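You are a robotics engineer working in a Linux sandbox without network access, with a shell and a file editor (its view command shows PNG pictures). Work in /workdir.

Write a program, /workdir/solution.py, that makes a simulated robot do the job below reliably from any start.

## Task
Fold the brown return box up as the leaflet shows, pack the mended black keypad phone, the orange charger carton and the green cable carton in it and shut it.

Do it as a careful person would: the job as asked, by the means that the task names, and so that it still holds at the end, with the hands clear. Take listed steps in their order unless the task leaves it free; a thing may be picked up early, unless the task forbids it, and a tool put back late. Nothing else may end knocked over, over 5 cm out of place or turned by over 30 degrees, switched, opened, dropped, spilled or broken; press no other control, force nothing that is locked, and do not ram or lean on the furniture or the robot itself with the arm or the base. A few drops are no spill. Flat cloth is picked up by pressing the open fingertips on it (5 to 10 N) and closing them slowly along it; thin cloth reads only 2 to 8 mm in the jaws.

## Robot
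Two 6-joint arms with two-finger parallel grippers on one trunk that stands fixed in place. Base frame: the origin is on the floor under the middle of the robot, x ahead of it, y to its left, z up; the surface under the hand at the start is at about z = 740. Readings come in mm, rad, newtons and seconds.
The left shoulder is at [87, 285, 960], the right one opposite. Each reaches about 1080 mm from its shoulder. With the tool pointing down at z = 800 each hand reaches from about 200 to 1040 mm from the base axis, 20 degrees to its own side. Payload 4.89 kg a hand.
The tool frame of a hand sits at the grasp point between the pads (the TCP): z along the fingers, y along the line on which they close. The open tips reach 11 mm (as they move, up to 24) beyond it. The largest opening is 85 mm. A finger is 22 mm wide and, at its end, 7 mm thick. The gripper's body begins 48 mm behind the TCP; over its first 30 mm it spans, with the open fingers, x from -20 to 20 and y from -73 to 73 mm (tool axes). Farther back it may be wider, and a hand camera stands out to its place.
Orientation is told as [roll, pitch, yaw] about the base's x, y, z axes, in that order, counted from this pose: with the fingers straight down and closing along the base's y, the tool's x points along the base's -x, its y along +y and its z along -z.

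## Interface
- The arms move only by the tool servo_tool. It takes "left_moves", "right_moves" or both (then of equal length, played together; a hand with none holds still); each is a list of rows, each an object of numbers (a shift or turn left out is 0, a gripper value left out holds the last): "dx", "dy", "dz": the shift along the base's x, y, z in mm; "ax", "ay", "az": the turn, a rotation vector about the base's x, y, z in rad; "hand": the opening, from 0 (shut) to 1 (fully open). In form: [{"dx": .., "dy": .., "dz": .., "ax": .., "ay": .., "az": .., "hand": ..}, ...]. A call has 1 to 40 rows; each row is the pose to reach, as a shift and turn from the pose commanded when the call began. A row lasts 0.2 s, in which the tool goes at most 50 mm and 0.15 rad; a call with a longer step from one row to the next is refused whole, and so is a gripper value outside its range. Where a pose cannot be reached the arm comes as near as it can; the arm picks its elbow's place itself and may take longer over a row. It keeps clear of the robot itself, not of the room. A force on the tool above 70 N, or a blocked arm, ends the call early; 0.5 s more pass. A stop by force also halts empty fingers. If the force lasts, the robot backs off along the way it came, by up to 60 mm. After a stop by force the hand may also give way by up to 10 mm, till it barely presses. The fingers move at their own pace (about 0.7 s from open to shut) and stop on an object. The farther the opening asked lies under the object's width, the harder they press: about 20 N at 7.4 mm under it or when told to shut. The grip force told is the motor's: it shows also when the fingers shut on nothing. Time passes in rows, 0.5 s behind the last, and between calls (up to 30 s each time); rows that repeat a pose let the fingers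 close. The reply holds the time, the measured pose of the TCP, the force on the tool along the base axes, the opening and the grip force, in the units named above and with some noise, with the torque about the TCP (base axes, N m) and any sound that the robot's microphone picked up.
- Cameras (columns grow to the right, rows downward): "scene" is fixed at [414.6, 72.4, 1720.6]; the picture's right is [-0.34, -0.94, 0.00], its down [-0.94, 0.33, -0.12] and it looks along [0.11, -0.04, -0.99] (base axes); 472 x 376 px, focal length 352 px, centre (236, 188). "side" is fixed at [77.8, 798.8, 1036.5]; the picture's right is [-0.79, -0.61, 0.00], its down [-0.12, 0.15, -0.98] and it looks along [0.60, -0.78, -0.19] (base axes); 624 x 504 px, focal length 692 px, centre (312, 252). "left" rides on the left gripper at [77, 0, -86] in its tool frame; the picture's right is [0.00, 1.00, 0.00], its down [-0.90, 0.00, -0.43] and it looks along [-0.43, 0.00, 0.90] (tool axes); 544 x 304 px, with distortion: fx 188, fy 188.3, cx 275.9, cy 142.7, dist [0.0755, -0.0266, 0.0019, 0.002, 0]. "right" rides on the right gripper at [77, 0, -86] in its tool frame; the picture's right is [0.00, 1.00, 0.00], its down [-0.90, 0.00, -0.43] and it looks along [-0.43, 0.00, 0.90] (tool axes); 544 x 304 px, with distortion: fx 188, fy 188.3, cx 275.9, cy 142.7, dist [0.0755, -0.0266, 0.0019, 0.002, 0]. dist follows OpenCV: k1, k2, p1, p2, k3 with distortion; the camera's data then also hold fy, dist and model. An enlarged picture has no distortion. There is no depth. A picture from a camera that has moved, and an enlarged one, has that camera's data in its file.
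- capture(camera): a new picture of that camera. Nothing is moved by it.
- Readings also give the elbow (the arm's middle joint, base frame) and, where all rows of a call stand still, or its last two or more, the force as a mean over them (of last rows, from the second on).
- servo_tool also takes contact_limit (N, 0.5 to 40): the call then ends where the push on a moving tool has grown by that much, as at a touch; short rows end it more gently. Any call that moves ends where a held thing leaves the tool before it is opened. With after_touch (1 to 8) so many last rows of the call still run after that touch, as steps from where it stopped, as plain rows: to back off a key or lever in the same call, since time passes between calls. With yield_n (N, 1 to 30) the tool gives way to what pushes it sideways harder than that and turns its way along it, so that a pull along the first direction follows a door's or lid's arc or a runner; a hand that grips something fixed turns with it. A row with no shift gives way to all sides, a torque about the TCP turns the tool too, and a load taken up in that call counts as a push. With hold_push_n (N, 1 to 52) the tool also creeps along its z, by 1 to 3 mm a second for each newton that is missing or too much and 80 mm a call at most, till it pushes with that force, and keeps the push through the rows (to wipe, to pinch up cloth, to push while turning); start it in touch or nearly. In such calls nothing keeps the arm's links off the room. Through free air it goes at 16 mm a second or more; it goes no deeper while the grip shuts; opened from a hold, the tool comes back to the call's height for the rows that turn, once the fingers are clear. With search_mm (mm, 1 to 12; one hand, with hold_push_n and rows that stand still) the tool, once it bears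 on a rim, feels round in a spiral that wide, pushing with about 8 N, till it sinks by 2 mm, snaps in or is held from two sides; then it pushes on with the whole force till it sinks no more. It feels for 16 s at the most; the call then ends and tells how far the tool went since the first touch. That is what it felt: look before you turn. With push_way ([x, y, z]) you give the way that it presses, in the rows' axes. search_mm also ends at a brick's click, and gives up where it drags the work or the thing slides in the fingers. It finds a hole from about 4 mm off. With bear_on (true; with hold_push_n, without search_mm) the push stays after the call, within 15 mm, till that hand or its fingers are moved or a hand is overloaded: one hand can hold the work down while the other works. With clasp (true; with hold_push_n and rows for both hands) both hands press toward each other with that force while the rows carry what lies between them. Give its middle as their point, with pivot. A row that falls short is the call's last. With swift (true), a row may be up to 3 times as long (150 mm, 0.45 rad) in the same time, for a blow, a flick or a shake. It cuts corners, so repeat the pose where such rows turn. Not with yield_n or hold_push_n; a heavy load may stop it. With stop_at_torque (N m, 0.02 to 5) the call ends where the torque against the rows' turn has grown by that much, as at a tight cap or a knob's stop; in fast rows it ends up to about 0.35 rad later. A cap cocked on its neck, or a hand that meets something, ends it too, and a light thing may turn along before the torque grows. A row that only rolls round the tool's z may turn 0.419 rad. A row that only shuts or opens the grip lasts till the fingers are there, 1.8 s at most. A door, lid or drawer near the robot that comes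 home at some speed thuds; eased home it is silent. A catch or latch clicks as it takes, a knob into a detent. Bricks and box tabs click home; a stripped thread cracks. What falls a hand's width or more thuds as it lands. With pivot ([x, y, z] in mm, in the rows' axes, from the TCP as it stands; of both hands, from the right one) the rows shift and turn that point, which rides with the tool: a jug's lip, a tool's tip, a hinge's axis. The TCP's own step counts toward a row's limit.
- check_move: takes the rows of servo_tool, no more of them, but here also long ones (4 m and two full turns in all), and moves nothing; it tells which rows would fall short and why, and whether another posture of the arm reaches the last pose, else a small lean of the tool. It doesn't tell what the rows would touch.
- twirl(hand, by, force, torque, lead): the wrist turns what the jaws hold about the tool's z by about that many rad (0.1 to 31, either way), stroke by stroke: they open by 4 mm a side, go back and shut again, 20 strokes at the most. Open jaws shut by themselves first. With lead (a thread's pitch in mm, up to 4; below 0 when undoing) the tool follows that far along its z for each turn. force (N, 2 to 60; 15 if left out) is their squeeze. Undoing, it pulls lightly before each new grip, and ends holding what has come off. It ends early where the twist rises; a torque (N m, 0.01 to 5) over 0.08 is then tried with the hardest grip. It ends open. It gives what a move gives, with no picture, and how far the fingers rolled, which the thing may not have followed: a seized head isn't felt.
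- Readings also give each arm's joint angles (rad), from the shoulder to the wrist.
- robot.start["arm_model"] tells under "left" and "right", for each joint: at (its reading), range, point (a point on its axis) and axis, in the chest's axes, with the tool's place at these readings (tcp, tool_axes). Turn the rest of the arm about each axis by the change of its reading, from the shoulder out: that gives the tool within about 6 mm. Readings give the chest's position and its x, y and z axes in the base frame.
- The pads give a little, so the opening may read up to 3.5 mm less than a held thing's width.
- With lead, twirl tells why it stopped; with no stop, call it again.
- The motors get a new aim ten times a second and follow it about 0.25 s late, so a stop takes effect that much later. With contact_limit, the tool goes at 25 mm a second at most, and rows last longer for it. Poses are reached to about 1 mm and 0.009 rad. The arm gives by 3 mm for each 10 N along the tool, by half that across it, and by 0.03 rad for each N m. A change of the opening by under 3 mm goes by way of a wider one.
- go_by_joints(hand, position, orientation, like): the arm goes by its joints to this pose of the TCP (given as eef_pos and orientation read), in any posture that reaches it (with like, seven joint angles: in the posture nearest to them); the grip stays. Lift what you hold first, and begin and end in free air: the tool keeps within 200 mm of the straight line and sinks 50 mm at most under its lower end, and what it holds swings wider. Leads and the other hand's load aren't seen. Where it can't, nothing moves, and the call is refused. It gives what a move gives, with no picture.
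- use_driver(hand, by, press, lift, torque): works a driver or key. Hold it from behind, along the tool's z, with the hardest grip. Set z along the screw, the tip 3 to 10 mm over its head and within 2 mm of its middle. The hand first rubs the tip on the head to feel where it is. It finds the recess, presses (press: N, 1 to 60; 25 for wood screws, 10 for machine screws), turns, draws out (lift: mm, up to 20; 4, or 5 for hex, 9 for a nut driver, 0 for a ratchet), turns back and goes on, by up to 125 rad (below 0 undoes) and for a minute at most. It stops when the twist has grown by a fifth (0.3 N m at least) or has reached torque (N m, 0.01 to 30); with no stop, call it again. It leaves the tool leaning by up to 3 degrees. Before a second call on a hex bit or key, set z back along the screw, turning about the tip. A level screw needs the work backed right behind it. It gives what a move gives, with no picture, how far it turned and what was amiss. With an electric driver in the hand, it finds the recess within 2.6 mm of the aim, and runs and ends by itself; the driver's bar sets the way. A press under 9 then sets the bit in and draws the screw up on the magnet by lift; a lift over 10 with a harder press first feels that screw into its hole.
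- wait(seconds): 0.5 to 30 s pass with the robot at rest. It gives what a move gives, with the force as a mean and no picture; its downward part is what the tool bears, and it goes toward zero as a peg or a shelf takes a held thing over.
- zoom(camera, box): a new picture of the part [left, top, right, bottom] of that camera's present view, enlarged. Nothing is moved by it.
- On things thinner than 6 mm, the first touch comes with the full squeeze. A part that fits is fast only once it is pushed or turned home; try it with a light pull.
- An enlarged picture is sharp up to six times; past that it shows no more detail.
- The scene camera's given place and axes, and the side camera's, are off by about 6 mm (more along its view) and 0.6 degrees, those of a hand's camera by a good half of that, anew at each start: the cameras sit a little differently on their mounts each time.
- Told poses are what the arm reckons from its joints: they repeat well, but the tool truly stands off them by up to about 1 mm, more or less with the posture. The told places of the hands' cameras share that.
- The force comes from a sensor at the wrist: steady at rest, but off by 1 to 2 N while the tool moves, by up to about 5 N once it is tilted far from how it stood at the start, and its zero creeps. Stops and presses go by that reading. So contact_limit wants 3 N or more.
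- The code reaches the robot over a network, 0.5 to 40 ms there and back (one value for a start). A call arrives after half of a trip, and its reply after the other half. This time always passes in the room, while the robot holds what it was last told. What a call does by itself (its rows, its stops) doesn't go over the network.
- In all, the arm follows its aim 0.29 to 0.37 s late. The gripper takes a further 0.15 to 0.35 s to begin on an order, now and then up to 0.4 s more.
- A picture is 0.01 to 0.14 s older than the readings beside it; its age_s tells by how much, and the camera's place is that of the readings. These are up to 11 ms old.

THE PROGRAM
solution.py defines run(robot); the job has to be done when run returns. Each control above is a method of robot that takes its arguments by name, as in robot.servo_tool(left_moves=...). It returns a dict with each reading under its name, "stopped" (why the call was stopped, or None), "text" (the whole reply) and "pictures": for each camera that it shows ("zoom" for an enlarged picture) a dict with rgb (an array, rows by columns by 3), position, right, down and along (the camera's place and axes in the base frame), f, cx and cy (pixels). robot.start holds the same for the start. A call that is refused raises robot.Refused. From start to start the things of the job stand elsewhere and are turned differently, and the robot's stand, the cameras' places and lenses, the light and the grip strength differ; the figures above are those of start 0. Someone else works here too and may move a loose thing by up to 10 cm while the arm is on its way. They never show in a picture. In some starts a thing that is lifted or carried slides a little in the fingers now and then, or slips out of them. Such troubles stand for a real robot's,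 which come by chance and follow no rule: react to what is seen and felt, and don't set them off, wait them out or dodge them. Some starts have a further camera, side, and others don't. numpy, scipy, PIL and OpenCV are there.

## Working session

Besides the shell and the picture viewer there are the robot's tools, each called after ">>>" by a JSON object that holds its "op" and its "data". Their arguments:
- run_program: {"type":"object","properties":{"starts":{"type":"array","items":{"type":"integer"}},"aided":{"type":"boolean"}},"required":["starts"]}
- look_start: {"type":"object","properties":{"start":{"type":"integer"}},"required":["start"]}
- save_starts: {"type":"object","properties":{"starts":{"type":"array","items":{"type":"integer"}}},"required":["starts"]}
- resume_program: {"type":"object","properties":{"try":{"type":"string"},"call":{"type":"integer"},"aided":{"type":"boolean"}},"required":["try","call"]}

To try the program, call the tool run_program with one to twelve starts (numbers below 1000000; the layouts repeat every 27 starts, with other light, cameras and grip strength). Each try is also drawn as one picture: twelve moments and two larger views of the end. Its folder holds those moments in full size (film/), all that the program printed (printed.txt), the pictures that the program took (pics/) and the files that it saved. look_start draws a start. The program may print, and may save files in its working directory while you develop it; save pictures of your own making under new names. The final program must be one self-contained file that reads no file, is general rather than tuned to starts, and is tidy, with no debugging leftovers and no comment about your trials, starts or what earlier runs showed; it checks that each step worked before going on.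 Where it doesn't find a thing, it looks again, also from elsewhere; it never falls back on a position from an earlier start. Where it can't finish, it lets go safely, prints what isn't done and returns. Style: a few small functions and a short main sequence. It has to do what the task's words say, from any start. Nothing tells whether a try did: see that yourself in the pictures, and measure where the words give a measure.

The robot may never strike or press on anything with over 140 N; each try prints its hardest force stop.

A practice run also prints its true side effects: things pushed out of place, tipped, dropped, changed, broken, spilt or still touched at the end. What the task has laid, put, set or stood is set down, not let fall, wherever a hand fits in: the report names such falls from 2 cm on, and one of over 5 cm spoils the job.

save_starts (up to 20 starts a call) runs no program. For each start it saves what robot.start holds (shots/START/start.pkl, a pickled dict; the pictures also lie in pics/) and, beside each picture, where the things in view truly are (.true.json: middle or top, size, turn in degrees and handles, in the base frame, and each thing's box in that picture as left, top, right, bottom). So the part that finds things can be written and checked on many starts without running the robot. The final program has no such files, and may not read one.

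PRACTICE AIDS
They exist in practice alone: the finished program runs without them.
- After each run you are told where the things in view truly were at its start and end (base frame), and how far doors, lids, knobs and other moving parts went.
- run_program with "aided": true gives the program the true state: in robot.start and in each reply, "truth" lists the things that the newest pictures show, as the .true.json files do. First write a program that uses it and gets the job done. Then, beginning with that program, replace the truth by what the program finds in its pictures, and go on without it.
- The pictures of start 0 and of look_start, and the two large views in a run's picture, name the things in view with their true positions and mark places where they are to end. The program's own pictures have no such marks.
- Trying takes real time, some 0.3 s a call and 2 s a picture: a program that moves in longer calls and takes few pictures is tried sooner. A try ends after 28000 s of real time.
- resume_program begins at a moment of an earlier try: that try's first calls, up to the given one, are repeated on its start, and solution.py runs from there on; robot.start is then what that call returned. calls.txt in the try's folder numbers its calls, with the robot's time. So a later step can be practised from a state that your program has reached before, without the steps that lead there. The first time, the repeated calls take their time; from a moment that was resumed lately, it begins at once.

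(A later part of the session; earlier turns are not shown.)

>>> {"op": "run_program", "data": {"starts": [149,151,44,8,10], "aided": true}}

```text
start 149: the program ran to its end; ended at 163 s after 109 calls; force stops 0; side effects: none; picture: runs/079_start149/film.png
truly, at the start (base frame, mm): brown return box middle [418.0, 168.0, 741.0], turned -36.0 degrees; mended black keypad phone middle [350.0, -219.0, 748.0], turned -180.0 degrees; brown return box inside top [419.0, 170.0, 743.0], turned -36.0 degrees; orange charger carton middle [372.0, -48.0, 752.0], turned -3.0 degrees; green cable carton middle [462.0, -153.0, 749.0], turned 136.0 degrees; green bench cloth middle [574.0, -426.0, 765.0], its own corners [[494.0, -411.0, 755.0], [491.0, -486.0, 745.0], [538.0, -469.0, 767.0], [599.0, -316.0, 741.0]], 22% lying open; brown return box right lid wing middle [604.0, 241.0, 741.0], turned to 0.0 degrees (shut 90.0, open 0.0); brown return box lid flap middle [558.0, 364.0, 741.0], turned to 0.0 degrees (shut 90.0, open 0.0); brown return box lid middle [514.0, 303.0, 741.0], turned to 0.0 degrees (shut 90.0, open 0.0); brown return box right back ear middle [565.0, 167.0, 741.0], turned to 0.0 degrees (shut 90.0, open 0.0); brown return box back wall middle [467.0, 238.0, 741.0], turned to 0.0 degrees (shut 90.0, open 0.0); box folding leaflet middle [827.0, 67.0, 873.0], turned -91.0 degrees; brown return box left lid wing middle [427.0, 369.0, 741.0], turned to 0.0 degrees (shut 90.0, open 0.0); yellow polishing cloth middle [353.0, -422.0, 760.0], its own corners [[427.0, -371.0, 741.0], [410.0, -464.0, 743.0], [288.0, -498.0, 741.0], [374.0, -359.0, 750.0]], 24% lying open; brown return box right side middle [515.0, 98.0, 741.0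], turned to 0.0 degrees (shut 90.0, open 0.0); brown return box right front ear middle [464.0, 27.0, 741.0], turned to -0.0 degrees (shut 90.0, open 0.0)
truly, at the end (base frame, mm): brown return box middle [416.0, 169.0, 742.0], turned -36.0 degrees; mended black keypad phone middle [350.0, -219.0, 748.0], turned -180.0 degrees; brown return box inside top [417.0, 170.0, 743.0], turned -36.0 degrees; orange charger carton middle [375.0, -78.0, 752.0], turned -90.0 degrees; green cable carton middle [462.0, -153.0, 749.0], turned 136.0 degrees; brown return box right side middle [514.0, 98.0, 742.0], turned to 1.2 degrees (shut 90.0, open 0.0); brown return box left back ear middle [369.0, 307.0, 742.0], turned to 0.2 degrees (shut 90.0, open 0.0); brown return box right back ear middle [563.0, 167.0, 742.0], turned to 0.1 degrees (shut 90.0, open 0.0); brown return box left side middle [319.0, 239.0, 742.0], turned to 1.3 degrees (shut 90.0, open 0.0); brown return box right front ear middle [463.0, 27.0, 742.0], turned to 0.0 degrees (shut 90.0, open 0.0); brown return box left lid wing middle [426.0, 369.0, 742.0], turned to 0.3 degrees (shut 90.0, open 0.0); brown return box right lid wing middle [603.0, 241.0, 742.0], turned to 0.0 degrees (shut 90.0, open 0.0); brown return box left front ear middle [268.0, 168.0, 742.0], turned to -0.0 degrees (shut 90.0, open 0.0); brown return box back wall middle [466.0, 238.0, 742.0], turned to -0.2 degrees (shut 90.0, open 0.0); brown return box front wall middle [367.0, 99.0, 742.0], turned to 0.1 degrees (shut 90.0, open 0.0); brown return box lid middle [513.0, 303.0, 742.0], turned to 0.2 degrees (shut 90.0, open 0.0)
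truly, parts that move: brown return box right lid wing turns from 90 (shut) to 0 (open) degrees: 0 at the start, 0 to 0 on the way, 0 at the end; brown return box lid flap turns from 90 (shut) to 0 (open) degrees: 0 at the start, 0 to 0 on the way, 0 at the end; brown return box lid turns from 90 (shut) to 0 (open) degrees: 0 at the start, 0 to 0.3 on the way, 0.2 at the end; brown return box right back ear turns from 90 (shut) to 0 (open) degrees: 0 at the start, 0 to 0.1 on the way, 0.1 at the end; brown return box back wall turns from 90 (shut) to 0 (open) degrees: 0 at the start, -0.3 to 0.3 on the way, -0.2 at the end; brown return box left lid wing turns from 90 (shut) to 0 (open) degrees: 0 at the start, 0 to 0.3 on the way, 0.3 at the end; brown return box right side turns from 90 (shut) to 0 (open) degrees: 0 at the start, 0 to 2.1 on the way, 1.2 at the end; brown return box right front ear turns from 90 (shut) to 0 (open) degrees: -0 at the start, -0 to 0.1 on the way, 0 at the end

start 151: the program ran to its end; ended at 180 s after 120 calls; force stops 0; side effects: none; picture: runs/079_start151/film.png
truly, at the start (base frame, mm): brown return box middle [418.0, 132.0, 741.0], turned -35.0 degrees; mended black keypad phone middle [599.0, -192.0, 748.0], turned -78.0 degrees; brown return box inside top [419.0, 133.0, 743.0], turned -35.0 degrees; orange charger carton middle [352.0, -88.0, 752.0], turned -123.0 degrees; green cable carton middle [564.0, -51.0, 749.0], turned 140.0 degrees; green bench cloth middle [524.0, -426.0, 765.0], its own corners [[444.0, -411.0, 755.0], [441.0, -486.0, 745.0], [488.0, -469.0, 767.0], [549.0, -316.0, 741.0]], 22% lying open; brown return box right lid wing middle [603.0, 207.0, 741.0], turned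 to 0.0 degrees (shut 90.0, open 0.0); box folding leaflet middle [771.0, 80.0, 873.0], turned -93.0 degrees; brown return box lid flap middle [555.0, 330.0, 741.0], turned to 0.0 degrees (shut 90.0, open 0.0); brown return box lid middle [512.0, 268.0, 741.0], turned to 0.0 degrees (shut 90.0, open 0.0); brown return box right back ear middle [564.0, 133.0, 741.0], turned to 0.0 degrees (shut 90.0, open 0.0); brown return box back wall middle [466.0, 202.0, 741.0], turned to 0.0 degrees (shut 90.0, open 0.0); brown return box right front ear middle [466.0, -8.0, 741.0], turned to -0.0 degrees (shut 90.0, open 0.0); brown return box right side middle [516.0, 63.0, 741.0], turned to 0.0 degrees (shut 90.0, open 0.0); brown return box left lid wing middle [424.0, 332.0, 741.0], turned to 0.0 degrees (shut 90.0, open 0.0); brown return box left back ear middle [368.0, 270.0, 741.0], turned to 0.0 degrees (shut 90.0, open 0.0)
truly, at the end (base frame, mm): brown return box middle [418.0, 131.0, 742.0], turned -34.0 degrees; mended black keypad phone middle [599.0, -192.0, 748.0], turned -78.0 degrees; brown return box inside top [419.0, 132.0, 743.0], turned -34.0 degrees; orange charger carton middle [349.0, -105.0, 752.0], turned -134.0 degrees; green cable carton middle [565.0, -97.0, 749.0], turned -135.0 degrees; brown return box right side middle [517.0, 63.0, 742.0], turned to 1.1 degrees (shut 90.0, open 0.0); brown return box left back ear middle [366.0, 268.0, 742.0], turned to 0.3 degrees (shut 90.0, open 0.0); brown return box right back ear middle [565.0, 133.0, 742.0], turned to 0.0 degrees (shut 90.0, open 0.0); brown return box right front ear middle [468.0, -9.0, 742.0], turned to -0.0 degrees (shut 90.0, open 0.0); brown return box left side middle [318.0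, 199.0, 742.0], turned to 1.2 degrees (shut 90.0, open 0.0); brown return box left lid wing middle [422.0, 331.0, 742.0], turned to 0.4 degrees (shut 90.0, open 0.0); box folding leaflet middle [771.0, 80.0, 873.0], turned -93.0 degrees; brown return box right lid wing middle [603.0, 208.0, 742.0], turned to 0.2 degrees (shut 90.0, open 0.0); brown return box back wall middle [466.0, 201.0, 742.0], turned to -0.2 degrees (shut 90.0, open 0.0); brown return box left front ear middle [269.0, 126.0, 742.0], turned to 0.0 degrees (shut 90.0, open 0.0); brown return box front wall middle [370.0, 60.0, 742.0], turned to 0.0 degrees (shut 90.0, open 0.0)
truly, parts that move: brown return box right lid wing turns from 90 (shut) to 0 (open) degrees: 0 at the start, 0 to 0.2 on the way, 0.2 at the end; brown return box lid flap turns from 90 (shut) to 0 (open) degrees: 0 at the start, 0 to 0 on the way, 0 at the end; brown return box lid turns from 90 (shut) to 0 (open) degrees: 0 at the start, 0 to 0.4 on the way, 0.4 at the end; brown return box right back ear turns from 90 (shut) to 0 (open) degrees: 0 at the start, 0 to 0 on the way, 0 at the end; brown return box back wall turns from 90 (shut) to 0 (open) degrees: 0 at the start, -0.3 to 0.4 on the way, -0.2 at the end; brown return box right front ear turns from 90 (shut) to 0 (open) degrees: -0 at the start, -0 to -0 on the way, -0 at the end; brown return box right side turns from 90 (shut) to 0 (open) degrees: 0 at the start, 0 to 3.7 on the way, 1.1 at the end; brown return box left lid wing turns from 90 (shut) to 0 (open) degrees: 0 at the start, 0 to 0.4 on the way, 0.4 at the end

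start 44: the program ran to its end; ended at 160 s after 109 calls; force stops 0; side effects: none; picture: runs/079_start44/film.png
truly, at the start (base frame, mm): brown return box middle [559.0, 204.0, 741.0], turned 116.0 degrees; mended black keypad phone middle [458.0, -139.0, 748.0], turned -157.0 degrees; brown return box inside top [558.0, 203.0, 743.0], turned 116.0 degrees; orange charger carton middle [546.0, -104.0, 752.0], turned 174.0 degrees; green cable carton middle [667.0, -9.0, 749.0], turned 17.0 degrees; brown return box right front ear middle [586.0, 350.0, 741.0], turned to -0.0 degrees (shut 90.0, open 0.0); brown return box right side middle [507.0, 312.0, 741.0], turned to 0.0 degrees (shut 90.0, open 0.0); brown return box wall top middle [660.0, 253.0, 741.0], turned to -0.0 degrees (shut 90.0, open 0.0); brown return box inner wall middle [684.0, 264.0, 741.0], turned to 0.0 degrees (shut 90.0, open 0.0); brown return box front wall middle [636.0, 241.0, 741.0], turned to -0.0 degrees (shut 90.0, open 0.0); brown return box right back ear middle [431.0, 275.0, 741.0], turned to 0.0 degrees (shut 90.0, open 0.0); brown return box left lid wing middle [456.0, 32.0, 741.0], turned to 0.0 degrees (shut 90.0, open 0.0); brown return box left back ear middle [535.0, 59.0, 741.0], turned to 0.0 degrees (shut 90.0, open 0.0); teal port panel middle [657.0, 637.0, 760.0], turned -90.0 degrees; yellow polishing cloth middle [453.0, -372.0, 760.0], its own corners [[527.0, -321.0, 741.0], [510.0, -414.0, 743.0], [388.0, -448.0, 741.0], [474.0, -309.0, 750.0]], 24% lying open; brown return box back wall middle [483.0, 167.0, 741.0], turned to -0.0 degrees (shut 90.0, open 0.0)
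truly, at the end (base frame, mm): brown return box middle [559.0, 203.0, 742.0], turned 116.0 degrees; mended black keypad phone middle [458.0, -139.0, 748.0], turned -157.0 degrees; brown return box inside top [557.0, 202.0, 743.0], turned 116.0 degrees; orange charger carton middle [546.0, -104.0, 752.0], turned 174.0 degrees; green cable carton middle [703.0, -48.0, 749.0], turned -45.0 degrees; brown return box right side middle [507.0, 311.0, 742.0], turned to 1.1 degrees (shut 90.0, open 0.0); brown return box right back ear middle [431.0, 274.0, 742.0], turned to 0.3 degrees (shut 90.0, open 0.0); brown return box left side middle [611.0, 95.0, 742.0], turned to 1.2 degrees (shut 90.0, open 0.0); brown return box left back ear middle [535.0, 58.0, 742.0], turned to 0.0 degrees (shut 90.0, open 0.0); brown return box right front ear middle [586.0, 349.0, 742.0], turned to 0.0 degrees (shut 90.0, open 0.0); brown return box left front ear middle [690.0, 133.0, 742.0], turned to -0.0 degrees (shut 90.0, open 0.0); brown return box right lid wing middle [360.0, 229.0, 742.0], turned to 0.3 degrees (shut 90.0, open 0.0); brown return box left lid wing middle [455.0, 32.0, 742.0], turned to 0.1 degrees (shut 90.0, open 0.0); brown return box back wall middle [482.0, 166.0, 742.0], turned to -0.2 degrees (shut 90.0, open 0.0); brown return box front wall middle [636.0, 240.0, 742.0], turned to -0.0 degrees (shut 90.0, open 0.0); brown return box lid middle [410.0, 131.0, 742.0], turned to 0.2 degrees (shut 90.0, open 0.0)
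truly, parts that move: brown return box right front ear turns from 90 (shut) to 0 (open) degrees: -0 at the start, -0 to -0 on the way, 0 at the end; brown return box right side turns from 90 (shut) to 0 (open) degrees: 0 at the start, 0 to 1.7 on the way, 1.1 at the end; brown return box wall top turns from 90 (shut) to 0 (open) degrees: -0 at the start, -0 to -0 on the way, -0 at the end; brown return box inner wall turns from 90 (shut) to 0 (open) degrees: 0 at the start, 0 to 0 on the way, -0 at the end; brown return box front wall turns from 90 (shut) to 0 (open) degrees: -0 at the start, -0.1 to 0.1 on the way, -0 at the end; brown return box right back ear turns from 90 (shut) to 0 (open) degrees: 0 at the start, 0 to 0.3 on the way, 0.3 at the end; brown return box left lid wing turns from 90 (shut) to 0 (open) degrees: 0 at the start, 0 to 0.1 on the way, 0.1 at the end; brown return box left back ear turns from 90 (shut) to 0 (open) degrees: 0 at the start, 0 to 0 on the way, 0 at the end

start 8: the program ran to its end; ended at 162 s after 115 calls; force stops 0; side effects: none; picture: runs/079_start8/film.png
truly, at the start (base frame, mm): brown return box middle [627.0, 10.0, 741.0], turned -156.0 degrees; mended black keypad phone middle [471.0, -195.0, 748.0], turned -172.0 degrees; brown return box inside top [627.0, 9.0, 743.0], turned -156.0 degrees; orange charger carton middle [565.0, -313.0, 752.0], turned -147.0 degrees; green cable carton middle [684.0, -317.0, 749.0], turned 14.0 degrees; brown return box front wall middle [592.0, 89.0, 741.0], turned to -0.0 degrees (shut 90.0, open 0.0); brown return box wall top middle [582.0, 113.0, 741.0], turned to -0.0 degrees (shut 90.0, open 0.0); brown return box inner wall middle [571.0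, 137.0, 741.0], turned to -0.0 degrees (shut 90.0, open 0.0); brown return box left front ear middle [701.0, 139.0, 741.0], turned to -0.0 degrees (shut 90.0, open 0.0); brown return box right front ear middle [482.0, 42.0, 741.0], turned to -0.0 degrees (shut 90.0, open 0.0); brown return box left side middle [737.0, 59.0, 741.0], turned to 0.0 degrees (shut 90.0, open 0.0); yellow polishing cloth middle [503.0, -522.0, 760.0], its own corners [[578.0, -471.0, 741.0], [560.0, -563.0, 743.0], [438.0, -597.0, 741.0], [525.0, -459.0, 750.0]], 24% lying open; brown return box right side middle [516.0, -38.0, 741.0], turned to 0.0 degrees (shut 90.0, open 0.0); brown return box back wall middle [661.0, -68.0, 741.0], turned to -0.0 degrees (shut 90.0, open 0.0); brown return box left back ear middle [770.0, -19.0, 741.0], turned to 0.0 degrees (shut 90.0, open 0.0); brown return box right lid wing middle [594.0, -187.0, 741.0], turned to 0.0 degrees (shut 90.0, open 0.0)
truly, at the end (base frame, mm): brown return box middle [611.0, 10.0, 742.0], turned -157.0 degrees; mended black keypad phone middle [471.0, -198.0, 748.0], turned -90.0 degrees; brown return box inside top [612.0, 9.0, 743.0], turned -157.0 degrees; orange charger carton middle [565.0, -313.0, 752.0], turned -147.0 degrees; green cable carton middle [684.0, -317.0, 749.0], turned 14.0 degrees; brown return box left side middle [721.0, 58.0, 742.0], turned to 1.1 degrees (shut 90.0, open 0.0); brown return box right back ear middle [535.0, -115.0, 742.0], turned to 0.2 degrees (shut 90.0, open 0.0); brown return box left front ear middle [686.0, 138.0, 742.0], turned to -0.0 degrees (shut 90.0, open 0.0); brown return box right lid wing middle [578.0, -187.0, 742.0], turned to 0.4 degrees (shut 90.0, open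 0.0); brown return box left back ear middle [755.0, -20.0, 742.0], turned to 0.2 degrees (shut 90.0, open 0.0); brown return box right side middle [501.0, -38.0, 742.0], turned to 1.0 degrees (shut 90.0, open 0.0); brown return box front wall middle [577.0, 89.0, 742.0], turned to 0.1 degrees (shut 90.0, open 0.0); brown return box back wall middle [645.0, -68.0, 742.0], turned to -0.2 degrees (shut 90.0, open 0.0); brown return box lid middle [677.0, -141.0, 742.0], turned to 0.2 degrees (shut 90.0, open 0.0); box folding leaflet middle [937.0, -74.0, 873.0], turned -74.0 degrees; brown return box wall top middle [567.0, 113.0, 742.0], turned to 0.0 degrees (shut 90.0, open 0.0)
truly, parts that move: brown return box front wall turns from 90 (shut) to 0 (open) degrees: -0 at the start, -0.2 to 0.1 on the way, 0.1 at the end; brown return box wall top turns from 90 (shut) to 0 (open) degrees: -0 at the start, -0 to -0 on the way, 0 at the end; brown return box inner wall turns from 90 (shut) to 0 (open) degrees: -0 at the start, -0 to -0 on the way, -0 at the end; brown return box left front ear turns from 90 (shut) to 0 (open) degrees: -0 at the start, -0 to -0 on the way, -0 at the end; brown return box right front ear turns from 90 (shut) to 0 (open) degrees: -0 at the start, -0 to -0 on the way, -0 at the end; brown return box left side turns from 90 (shut) to 0 (open) degrees: 0 at the start, 0 to 3.4 on the way, 1.1 at the end; brown return box right side turns from 90 (shut) to 0 (open) degrees: 0 at the start, 0 to 4 on the way, 1 at the end; brown return box back wall turns from 90 (shut) to 0 (open) degrees: -0 at the start, -0.3 to 0.4 on the way, -0.2 at the end

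start 10: the program ran to its end; ended at 156 s after 109 calls; force stops 0; side effects: none; picture: runs/079_start10/film.png
truly, at the start (base frame, mm): brown return box middle [491.0, 146.0, 741.0], turned 28.0 degrees; mended black keypad phone middle [553.0, -93.0, 748.0], turned -156.0 degrees; brown return box inside top [490.0, 148.0, 743.0], turned 28.0 degrees; orange charger carton middle [372.0, -65.0, 752.0], turned 21.0 degrees; green cable carton middle [638.0, -105.0, 749.0], turned -3.0 degrees; brown return box right back ear middle [557.0, 277.0, 741.0], turned to 0.0 degrees (shut 90.0, open 0.0); brown return box right side middle [597.0, 202.0, 741.0], turned to 0.0 degrees (shut 90.0, open 0.0); brown return box right lid wing middle [509.0, 346.0, 741.0], turned to 0.0 degrees (shut 90.0, open 0.0); brown return box back wall middle [451.0, 222.0, 741.0], turned to -0.0 degrees (shut 90.0, open 0.0); brown return box right front ear middle [638.0, 125.0, 741.0], turned to -0.0 degrees (shut 90.0, open 0.0); green bench cloth middle [574.0, -326.0, 765.0], its own corners [[494.0, -311.0, 755.0], [491.0, -386.0, 745.0], [538.0, -369.0, 767.0], [599.0, -216.0, 741.0]], 22% lying open; brown return box lid middle [414.0, 292.0, 741.0], turned to -0.0 degrees (shut 90.0, open 0.0); brown return box front wall middle [531.0, 71.0, 741.0], turned to -0.0 degrees (shut 90.0, open 0.0); brown return box inner wall middle [555.0, 24.0, 741.0], turned to -0.0 degrees (shut 90.0, open 0.0); brown return box wall top middle [543.0, 47.0, 741.0], turned to -0.0 degrees (shut 90.0, open 0.0); brown return box left front ear middle [425.0, 13.0, 741.0], turned to -0.0 degrees (shut 90.0, open 0.0)
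truly, at the end (base frame, mm): brown return box middle [490.0, 145.0, 742.0], turned 28.0 degrees; mended black keypad phone middle [553.0, -93.0, 748.0], turned -156.0 degrees; brown return box inside top [489.0, 147.0, 743.0], turned 28.0 degrees; orange charger carton middle [373.0, -70.0, 752.0], turned 45.0 degrees; green cable carton middle [638.0, -105.0, 749.0], turned -3.0 degrees; brown return box left side middle [383.0, 89.0, 742.0], turned to 1.3 degrees (shut 90.0, open 0.0); brown return box right back ear middle [556.0, 276.0, 742.0], turned to -0.0 degrees (shut 90.0, open 0.0); brown return box left front ear middle [424.0, 12.0, 742.0], turned to -0.0 degrees (shut 90.0, open 0.0); brown return box right lid wing middle [508.0, 345.0, 742.0], turned to 0.0 degrees (shut 90.0, open 0.0); brown return box left back ear middle [344.0, 164.0, 742.0], turned to 0.4 degrees (shut 90.0, open 0.0); brown return box right side middle [596.0, 201.0, 742.0], turned to 1.3 degrees (shut 90.0, open 0.0); brown return box back wall middle [450.0, 221.0, 742.0], turned to -0.2 degrees (shut 90.0, open 0.0); brown return box left lid wing middle [315.0, 243.0, 742.0], turned to 0.4 degrees (shut 90.0, open 0.0); brown return box front wall middle [530.0, 70.0, 742.0], turned to -0.2 degrees (shut 90.0, open 0.0); brown return box lid middle [413.0, 292.0, 741.0], turned to 0.2 degrees (shut 90.0, open 0.0); brown return box right front ear middle [637.0, 124.0, 742.0], turned to -0.0 degrees (shut 90.0, open 0.0)
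truly, parts that move: brown return box right back ear turns from 90 (shut) to 0 (open) degrees: 0 at the start, 0 to 0 on the way, -0 at the end; brown return box right side turns from 90 (shut) to 0 (open) degrees: 0 at the start, 0 to 1.4 on the way, 1.3 at the end; brown return box right lid wing turns from 90 (shut) to 0 (open) degrees: 0 at the start, 0 to 0 on the way, 0 at the end; brown return box back wall turns from 90 (shut) to 0 (open) degrees: -0 at the start, -0.4 to 0.4 on the way, -0.2 at the end; brown return box right front ear turns from 90 (shut) to 0 (open) degrees: -0 at the start, -0 to -0 on the way, -0 at the end; brown return box lid turns from 90 (shut) to 0 (open) degrees: -0 at the start, -0 to 0.3 on the way, 0.2 at the end; brown return box front wall turns from 90 (shut) to 0 (open) degrees: -0 at the start, -0.2 to -0 on the way, -0.2 at the end; brown return box inner wall turns from 90 (shut) to 0 (open) degrees: -0 at the start, -0 to -0 on the way, -0 at the end
```

```bash
cd /workdir && for r in runs/079_*; do echo "$r: $(grep -h 'trouble\|ARRIVED\|LOST' $r/log.txt | cut -c1-60 | tr '\n' '|')"; done; grep -h 'squeezed\|carried' runs/079_start151/log.txt | sed 's/g=0.0\/[0-9]*N//g' | cut -c1-170 | head -9
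```

```text
runs/079_start10: ARRIVED [-0.4 -0.1  0. ] 0|ARRIVED [0.3 1.1 0. ] -1|ARRIVED [-0.4 -0.1  0. ] 0|ARRIVED [1.2 0.6 0. ] -1|ARRIVED [-0.4 -0.1  0. ] 0|ARRIVED [-1.   0.6  0. ] 0|
runs/079_start149: ARRIVED [1. 0. 0.] 0|ARRIVED [-0.1 -0.6  0. ] 0|ARRIVED [ 0. -1.  0.] 0|ARRIVED [-0.1 -0.6  0. ] 1|ARRIVED [0. 0. 0.] 0|ARRIVED [0.1 0.8 0. ] 0|
runs/079_start151: ARRIVED [0. 0. 0.] 0|ARRIVED [ 0.  -0.1  0. ] 0|ARRIVED [0. 0. 0.] 0|ARRIVED [0.3 1.3 0. ] 0|ARRIVED [0. 0. 0.] 0|ARRIVED [ 0.  -0.1  0. ] 1|
runs/079_start44: ARRIVED [-1.  -0.2  0. ] 1|ARRIVED [0.4 0.6 0. ] -1|ARRIVED [-0.2  0.9  0. ] 0|ARRIVED [0.4 0.6 0. ] 0|ARRIVED [ 0. -0.  0.] 0|ARRIVED [-0.1 -0.3  0. ] 0|
runs/079_start8: ARRIVED [0. 0. 0.] 0|ARRIVED [-0.1 -0.3  0. ] 0|ARRIVED [0. 0. 0.] 0|ARRIVED [-0.1 -0.3  0. ] -1|ARRIVED [0. 0. 0.] 0|ARRIVED [ 0.9 -0.7  0. ] -1|
#49 t69 squeezed: l e=[-1.2  4.5 -1.3] F=[ 0.6 12.  -0.5]  r e=[-0.9 -3.8  0.4] F=[ -0.1 -11.6  -0.6]  | [-0.5  0.8] -0 1 LS=1
#50 t71 squeezed: l e=[-0.7  4.1 -1. ] F=[-0.1 12.9 -0.1]  r e=[-1.  -4.6  0.1] F=[  0.2 -12.2   0.1]  | [-0.3 -0.4] 0 0 LS=2 RS=3
#51 t73 carried: l e=[-0.4  4.   0.1] F=[-0.3 14.6  0.4]  r e=[-0.4 -4.2 -1. ] F=[  0.2 -13.8   0.9]  | [0. 0.] 0 0 LS=3 RS=4
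#62 t91 squeezed: l e=[-0.3  4.  -0.2] F=[-0.2 14.2 -0.4]  r e=[-0.9 -4.4 -1.2] F=[  0.1 -13.5  -0.2]  | [0. 0.] 0 0 LS=1 RS=1
#63 t93 squeezed: l e=[-0.3  4.  -0.3] F=[ 0.3 13.3 -0.2]  r e=[-0.8 -4.5 -0.6] F=[ -0.3 -12.9  -0.1]  | [-0.3 -0.4] 0 0 LS=3 RS=2
#64 t95 carried: l e=[-0.7  4.4 -0.7] F=[ 0.6 12.3 -0.3]  r e=[-0.3 -4.2  0.6] F=[ -0.2 -11.6   0.7]  | [ 0.  -0.1] -0 1 LS=3 RS=2
#75 t110 squeezed: l e=[-1.3  4.7 -1.5] F=[-0.1 12.5 -0.5]  r e=[-0.6 -3.4  0.4] F=[ -0.5 -12.4   0.2]  | [-0.6  0.8] 0 1 LS=2 RS=1
#76 t112 squeezed: l e=[-0.2  3.8 -0.6] F=[ 0.2 14.4 -0.3]  r e=[-0.9 -4.4 -0.6] F=[  0.  -14.9   0.3]  | [0.1 0.5] 0 0 LS=3 RS=1
#77 t113 carried: l e=[0.3 3.9 0.3] F=[-0.3 15.3 -0.7]  r e=[-1.6 -4.5 -0.8] F=[ -0.1 -15.1   0.2]  | [0. 0.] 0 0 LS=4 RS=2
```

```bash
cd /workdir && cat mkfinal.sh && wc -l src/*.py && cat src/5goods.py
```

```text
#!/bin/bash
# builds the final solution.py: the sources without the dev log lines
cd /workdir; cat src/[0-9]*.py | grep -vE '^\s*log(_fit|_good|_seen)?\(' > solution.py; python3 -m py_compile solution.py && wc solution.py; grep -n 'log\|shot(' solution.py
  170 src/1core.py
   66 src/2model.py
  228 src/3see.py
   94 src/4scene.py
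  153 src/5goods.py
  259 src/6fold.py
   64 src/7main.py
   91 src/dbg.py
 1125 total


# ---------------------------------------------------------------- moving the goods, with the right hand

def span(good):
    return good.length if good.twist else good.width


def gripping(good, place, up, gap):
    """The pose of the hand that holds the good so far above this place."""
    ahead, low = good.grip
    hand = Frame(*place.origin[:2], place.yaw + good.twist, place.origin[2])
    return *hand.pose((ahead, 0, low + up), gap=span(good))[:2], min(gap, OPEN)


def hover(scene, good):
    """Goes over the good, and follows it till a picture shows it right under the hand. Returns its place."""
    for _ in range(5):
        place = scene.goods[good]
        place = Frame(*place.origin[:2], wrapped(place.yaw + good.twist, 180) - good.twist)
        scene.arms.move(left=[scene.work_place().pose((0, 260, 200), -90, gap=OPEN)],
                        right=[gripping(good, place, 85, OPEN)])
        nearby = cells_between(place.origin[:2] - 170, place.origin[:2] + 170)
        found = scene.goods[good] = find_good(scene.pictures("right"), good, scene.area() & nearby, scene.box)
        if not found:
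            scene.find_goods([good])
        elif found.near(place, 20, 20, 180):
            return Frame(*found.origin[:2], place.yaw + wrapped(found.yaw - place.yaw, 180), found.origin[2])
    raise Missed(f"the {good.name} isn't where it was seen")


def set_down(arms, good, way):
    """Carries the good through the places, each at its height, and lowers it. Tells whether it came all the way down."""
    at = lambda place, up: gripping(good, place, up, span(good) - 9)
    arms.go("right", at(*way[0]), speed=120)
    arms.go("right", *[at(*point) for point in way[1:]], at(*way[-1]), speed=200)
    arms.go("right", at(way[-1][0], -2), touch=4)
    log(arms, way[-1][0], 'set down', 'right')
    return arms.pose("right")[0][2] < at(way[-1][0], 8)[0][2]


def move_good(scene, good, *way):
    """Picks the good up and sets it down at the end of the way, or puts it back if there is no room."""
    arms, place = scene.arms, hover(scene, good)
    wide = span(good) + 16
    arms.go("right", gripping(good, place, 32, wide))
    require(not arms.go("right", gripping(good, place, 0, wide), touch=6), f"the fingers have no room at the {good.name}")
    arms.go("right", gripping(good, place, 0, span(good) - 9))
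    log(arms, place, 'gripped', 'right')
    held = abs(arms.pose("right")[2] - span(good)) < 5
    by_walls = scene.folds and scene.box.local(place.origin)[1] > -170
    way = [(place, 85 if by_walls else 32), *way]
    arrived = held and set_down(arms, good, way)
    if held and not arrived:
        set_down(arms, good, way[::-1])
    arms.go("right", arms.shifted("right", 0, span(good) + 6 if arrived else min(wide, OPEN)))
    require(arrived, f"the {good.name} found no room" if held else f"the {good.name} wasn't gripped")
    scene.goods[good] = way[-1][0]


def park(scene, good, zone):
    """Sets the good on the nearest free spot outside the zone."""
    others = footprint([place.world(body(other)) for other, place in scene.goods.items() if other != good])
    taken = ~cells_between(scene.corners[0] + (25, -10), scene.corners[1]) | grown(scene.leaflet, 8) | grown(others, 4)
    distance = np.linalg.norm(MAP - scene.goods[good].origin, axis=2) / 1000
    goal = search(1 - distance - 100 * (taken | grown(zone, 3)), -20.0 * taken,
                  lambda frame: [frame.world(body(good))], vec(-45, 0, 45) - good.twist)
    move_good(scene, good, (goal, 32))
    scene.arms.rise()


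def pack(scene, good):
    x, y, yaw = good.spot
    at = lambda y: Frame(*scene.box.world((x, y, 0))[:2], scene.box.yaw + yaw, TABLE + CARD)
    move_good(scene, good, (at(-175), 56), (at(y), 56))


def in_box(scene, good):
    """Whether the last look showed the good's colour on the box's floor."""
    inside = footprint([scene.box.world(prism(strip(-FLOOR_X + 10, FLOOR_X - 6, FLOOR_Y - 3), 0))])
    seen = np.sum(chart(scene.views, good.colour, height=good.height + CARD)[0] & inside) * CELL ** 2
    log_seen(good, seen / (good.length * good.width))
    return seen > 0.1 * good.length * good.width


# ---------------------------------------------------------------- laying the blank out

def way_to(scene, goal):
    """Frames from the blank's place to the goal, turning about its middle; a step is one row for either hand."""
    start, end, yaw = scene.box.world(MIDDLE), goal.world(MIDDLE), wrapped(scene.box.yaw)
    count = int(max(np.linalg.norm(end - start) / 20, abs(yaw) / 5)) + 2
    return [scene.off_leaflet(blank_at(start + t * (end - start), yaw * (1 - t))) for t in np.linspace(0, 1, count)]


def carry_blank(scene, way, flip):
    """Takes the flat blank by the edges of its sides, between the narrow sides of the fingers, and moves it along the way."""
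    arms, table = scene.arms, {1: 0, -1: 0}  # the height at which either hand feels the table
    yaw = min(90, -90, key=lambda yaw: sum(abs(wrapped(frame.yaw + yaw)) for frame in way))

    def at(s, frame, clear, z):
        point = (38, flip * s * (FLOOR_Y + WALL + clear), table[s] + z)
        lean = np.clip((335 - frame.world(point)[0]) / 5, 0, 10) * frame.axes[0, :2]  # keeps a near arm off the trunk
        return frame.pose(point, yaw, lean, touch=(0, -11 * flip * s))

    def stop_at(*points, speed=230):
        for clear, z in points:
            arms.both(lambda s: [at(s, scene.box, clear, z)], speed=speed)

    def aside(s):
        return [(vec(at(s, scene.box, 0, 0)[0][0], scene.box.world(MIDDLE)[1] + 140 * s, TABLE + 160), DOWN, 0)]
    arms.both(aside)
    stop_at((4, 80), (4, 7))
    stop_at((4, -3), speed=6)
    table.update({s: max(arms.above_aim(hand) - 3, -1.5) for hand, s in SIDE.items()})
    try:
        stop_at((4, -0.4), (-4.5, -0.4), (-4.5, 4), speed=12)
        for leg in np.array_split(way, len(way) // 7 + 1):
            squeeze = flip * (arms.force("left") - arms.force("right")) @ scene.box.axes[:, 1] / 2
            log(arms, scene.box, 'squeezed', 'left', 'right')
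            require(squeeze > 2.5, "the blank isn't between the hands")
            arms.both(lambda s: [at(s, frame, -4.5, 4) for frame in leg])
            scene.box = leg[-1]
        log(arms, scene.box, 'carried', 'left', 'right')
        stop_at((-4.5, 1.5), speed=12)
    finally:
        arms.move(30, **{hand: [arms.shifted(hand, scene.box.axes @ (0, 12 * flip * s, 4))] for hand, s in SIDE.items()})
    arms.rise()
    arms.both(aside)


def lay_out(scene):
    """Brings the blank to the work place with its front wall toward the robot, after moving goods out of its way."""
    goal = scene.work_place()
    for _ in range(15):
        way = way_to(scene, goal)
        zone = footprint([solid for frame in [scene.box, *way] for solid in carried(frame)])
        zone = grown(zone, 4) | footprint([goal.world(prism(strip(-190, 295, 178), 0))])
        blocking = [good for good in GOODS if (footprint([scene.goods[good].world(body(good))]) & zone).any()]
        try:
            if blocking:
                park(scene, blocking[0], zone)
                continue
            if scene.box.near(goal, 12, 4):
                return
            if -110 < way[0].yaw < 85:
                carry_blank(scene, way, 1)
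            else:  # too far for the arms: the hands take it the other way round for a first part
                carry_blank(scene, [frame for frame in way if not -98 < frame.yaw < 73], -1)
        except Missed as why:
            print("trouble:", why)
            scene.arms.let_go()
        scene.look()
    raise Failed("the blank isn't laid out")
```

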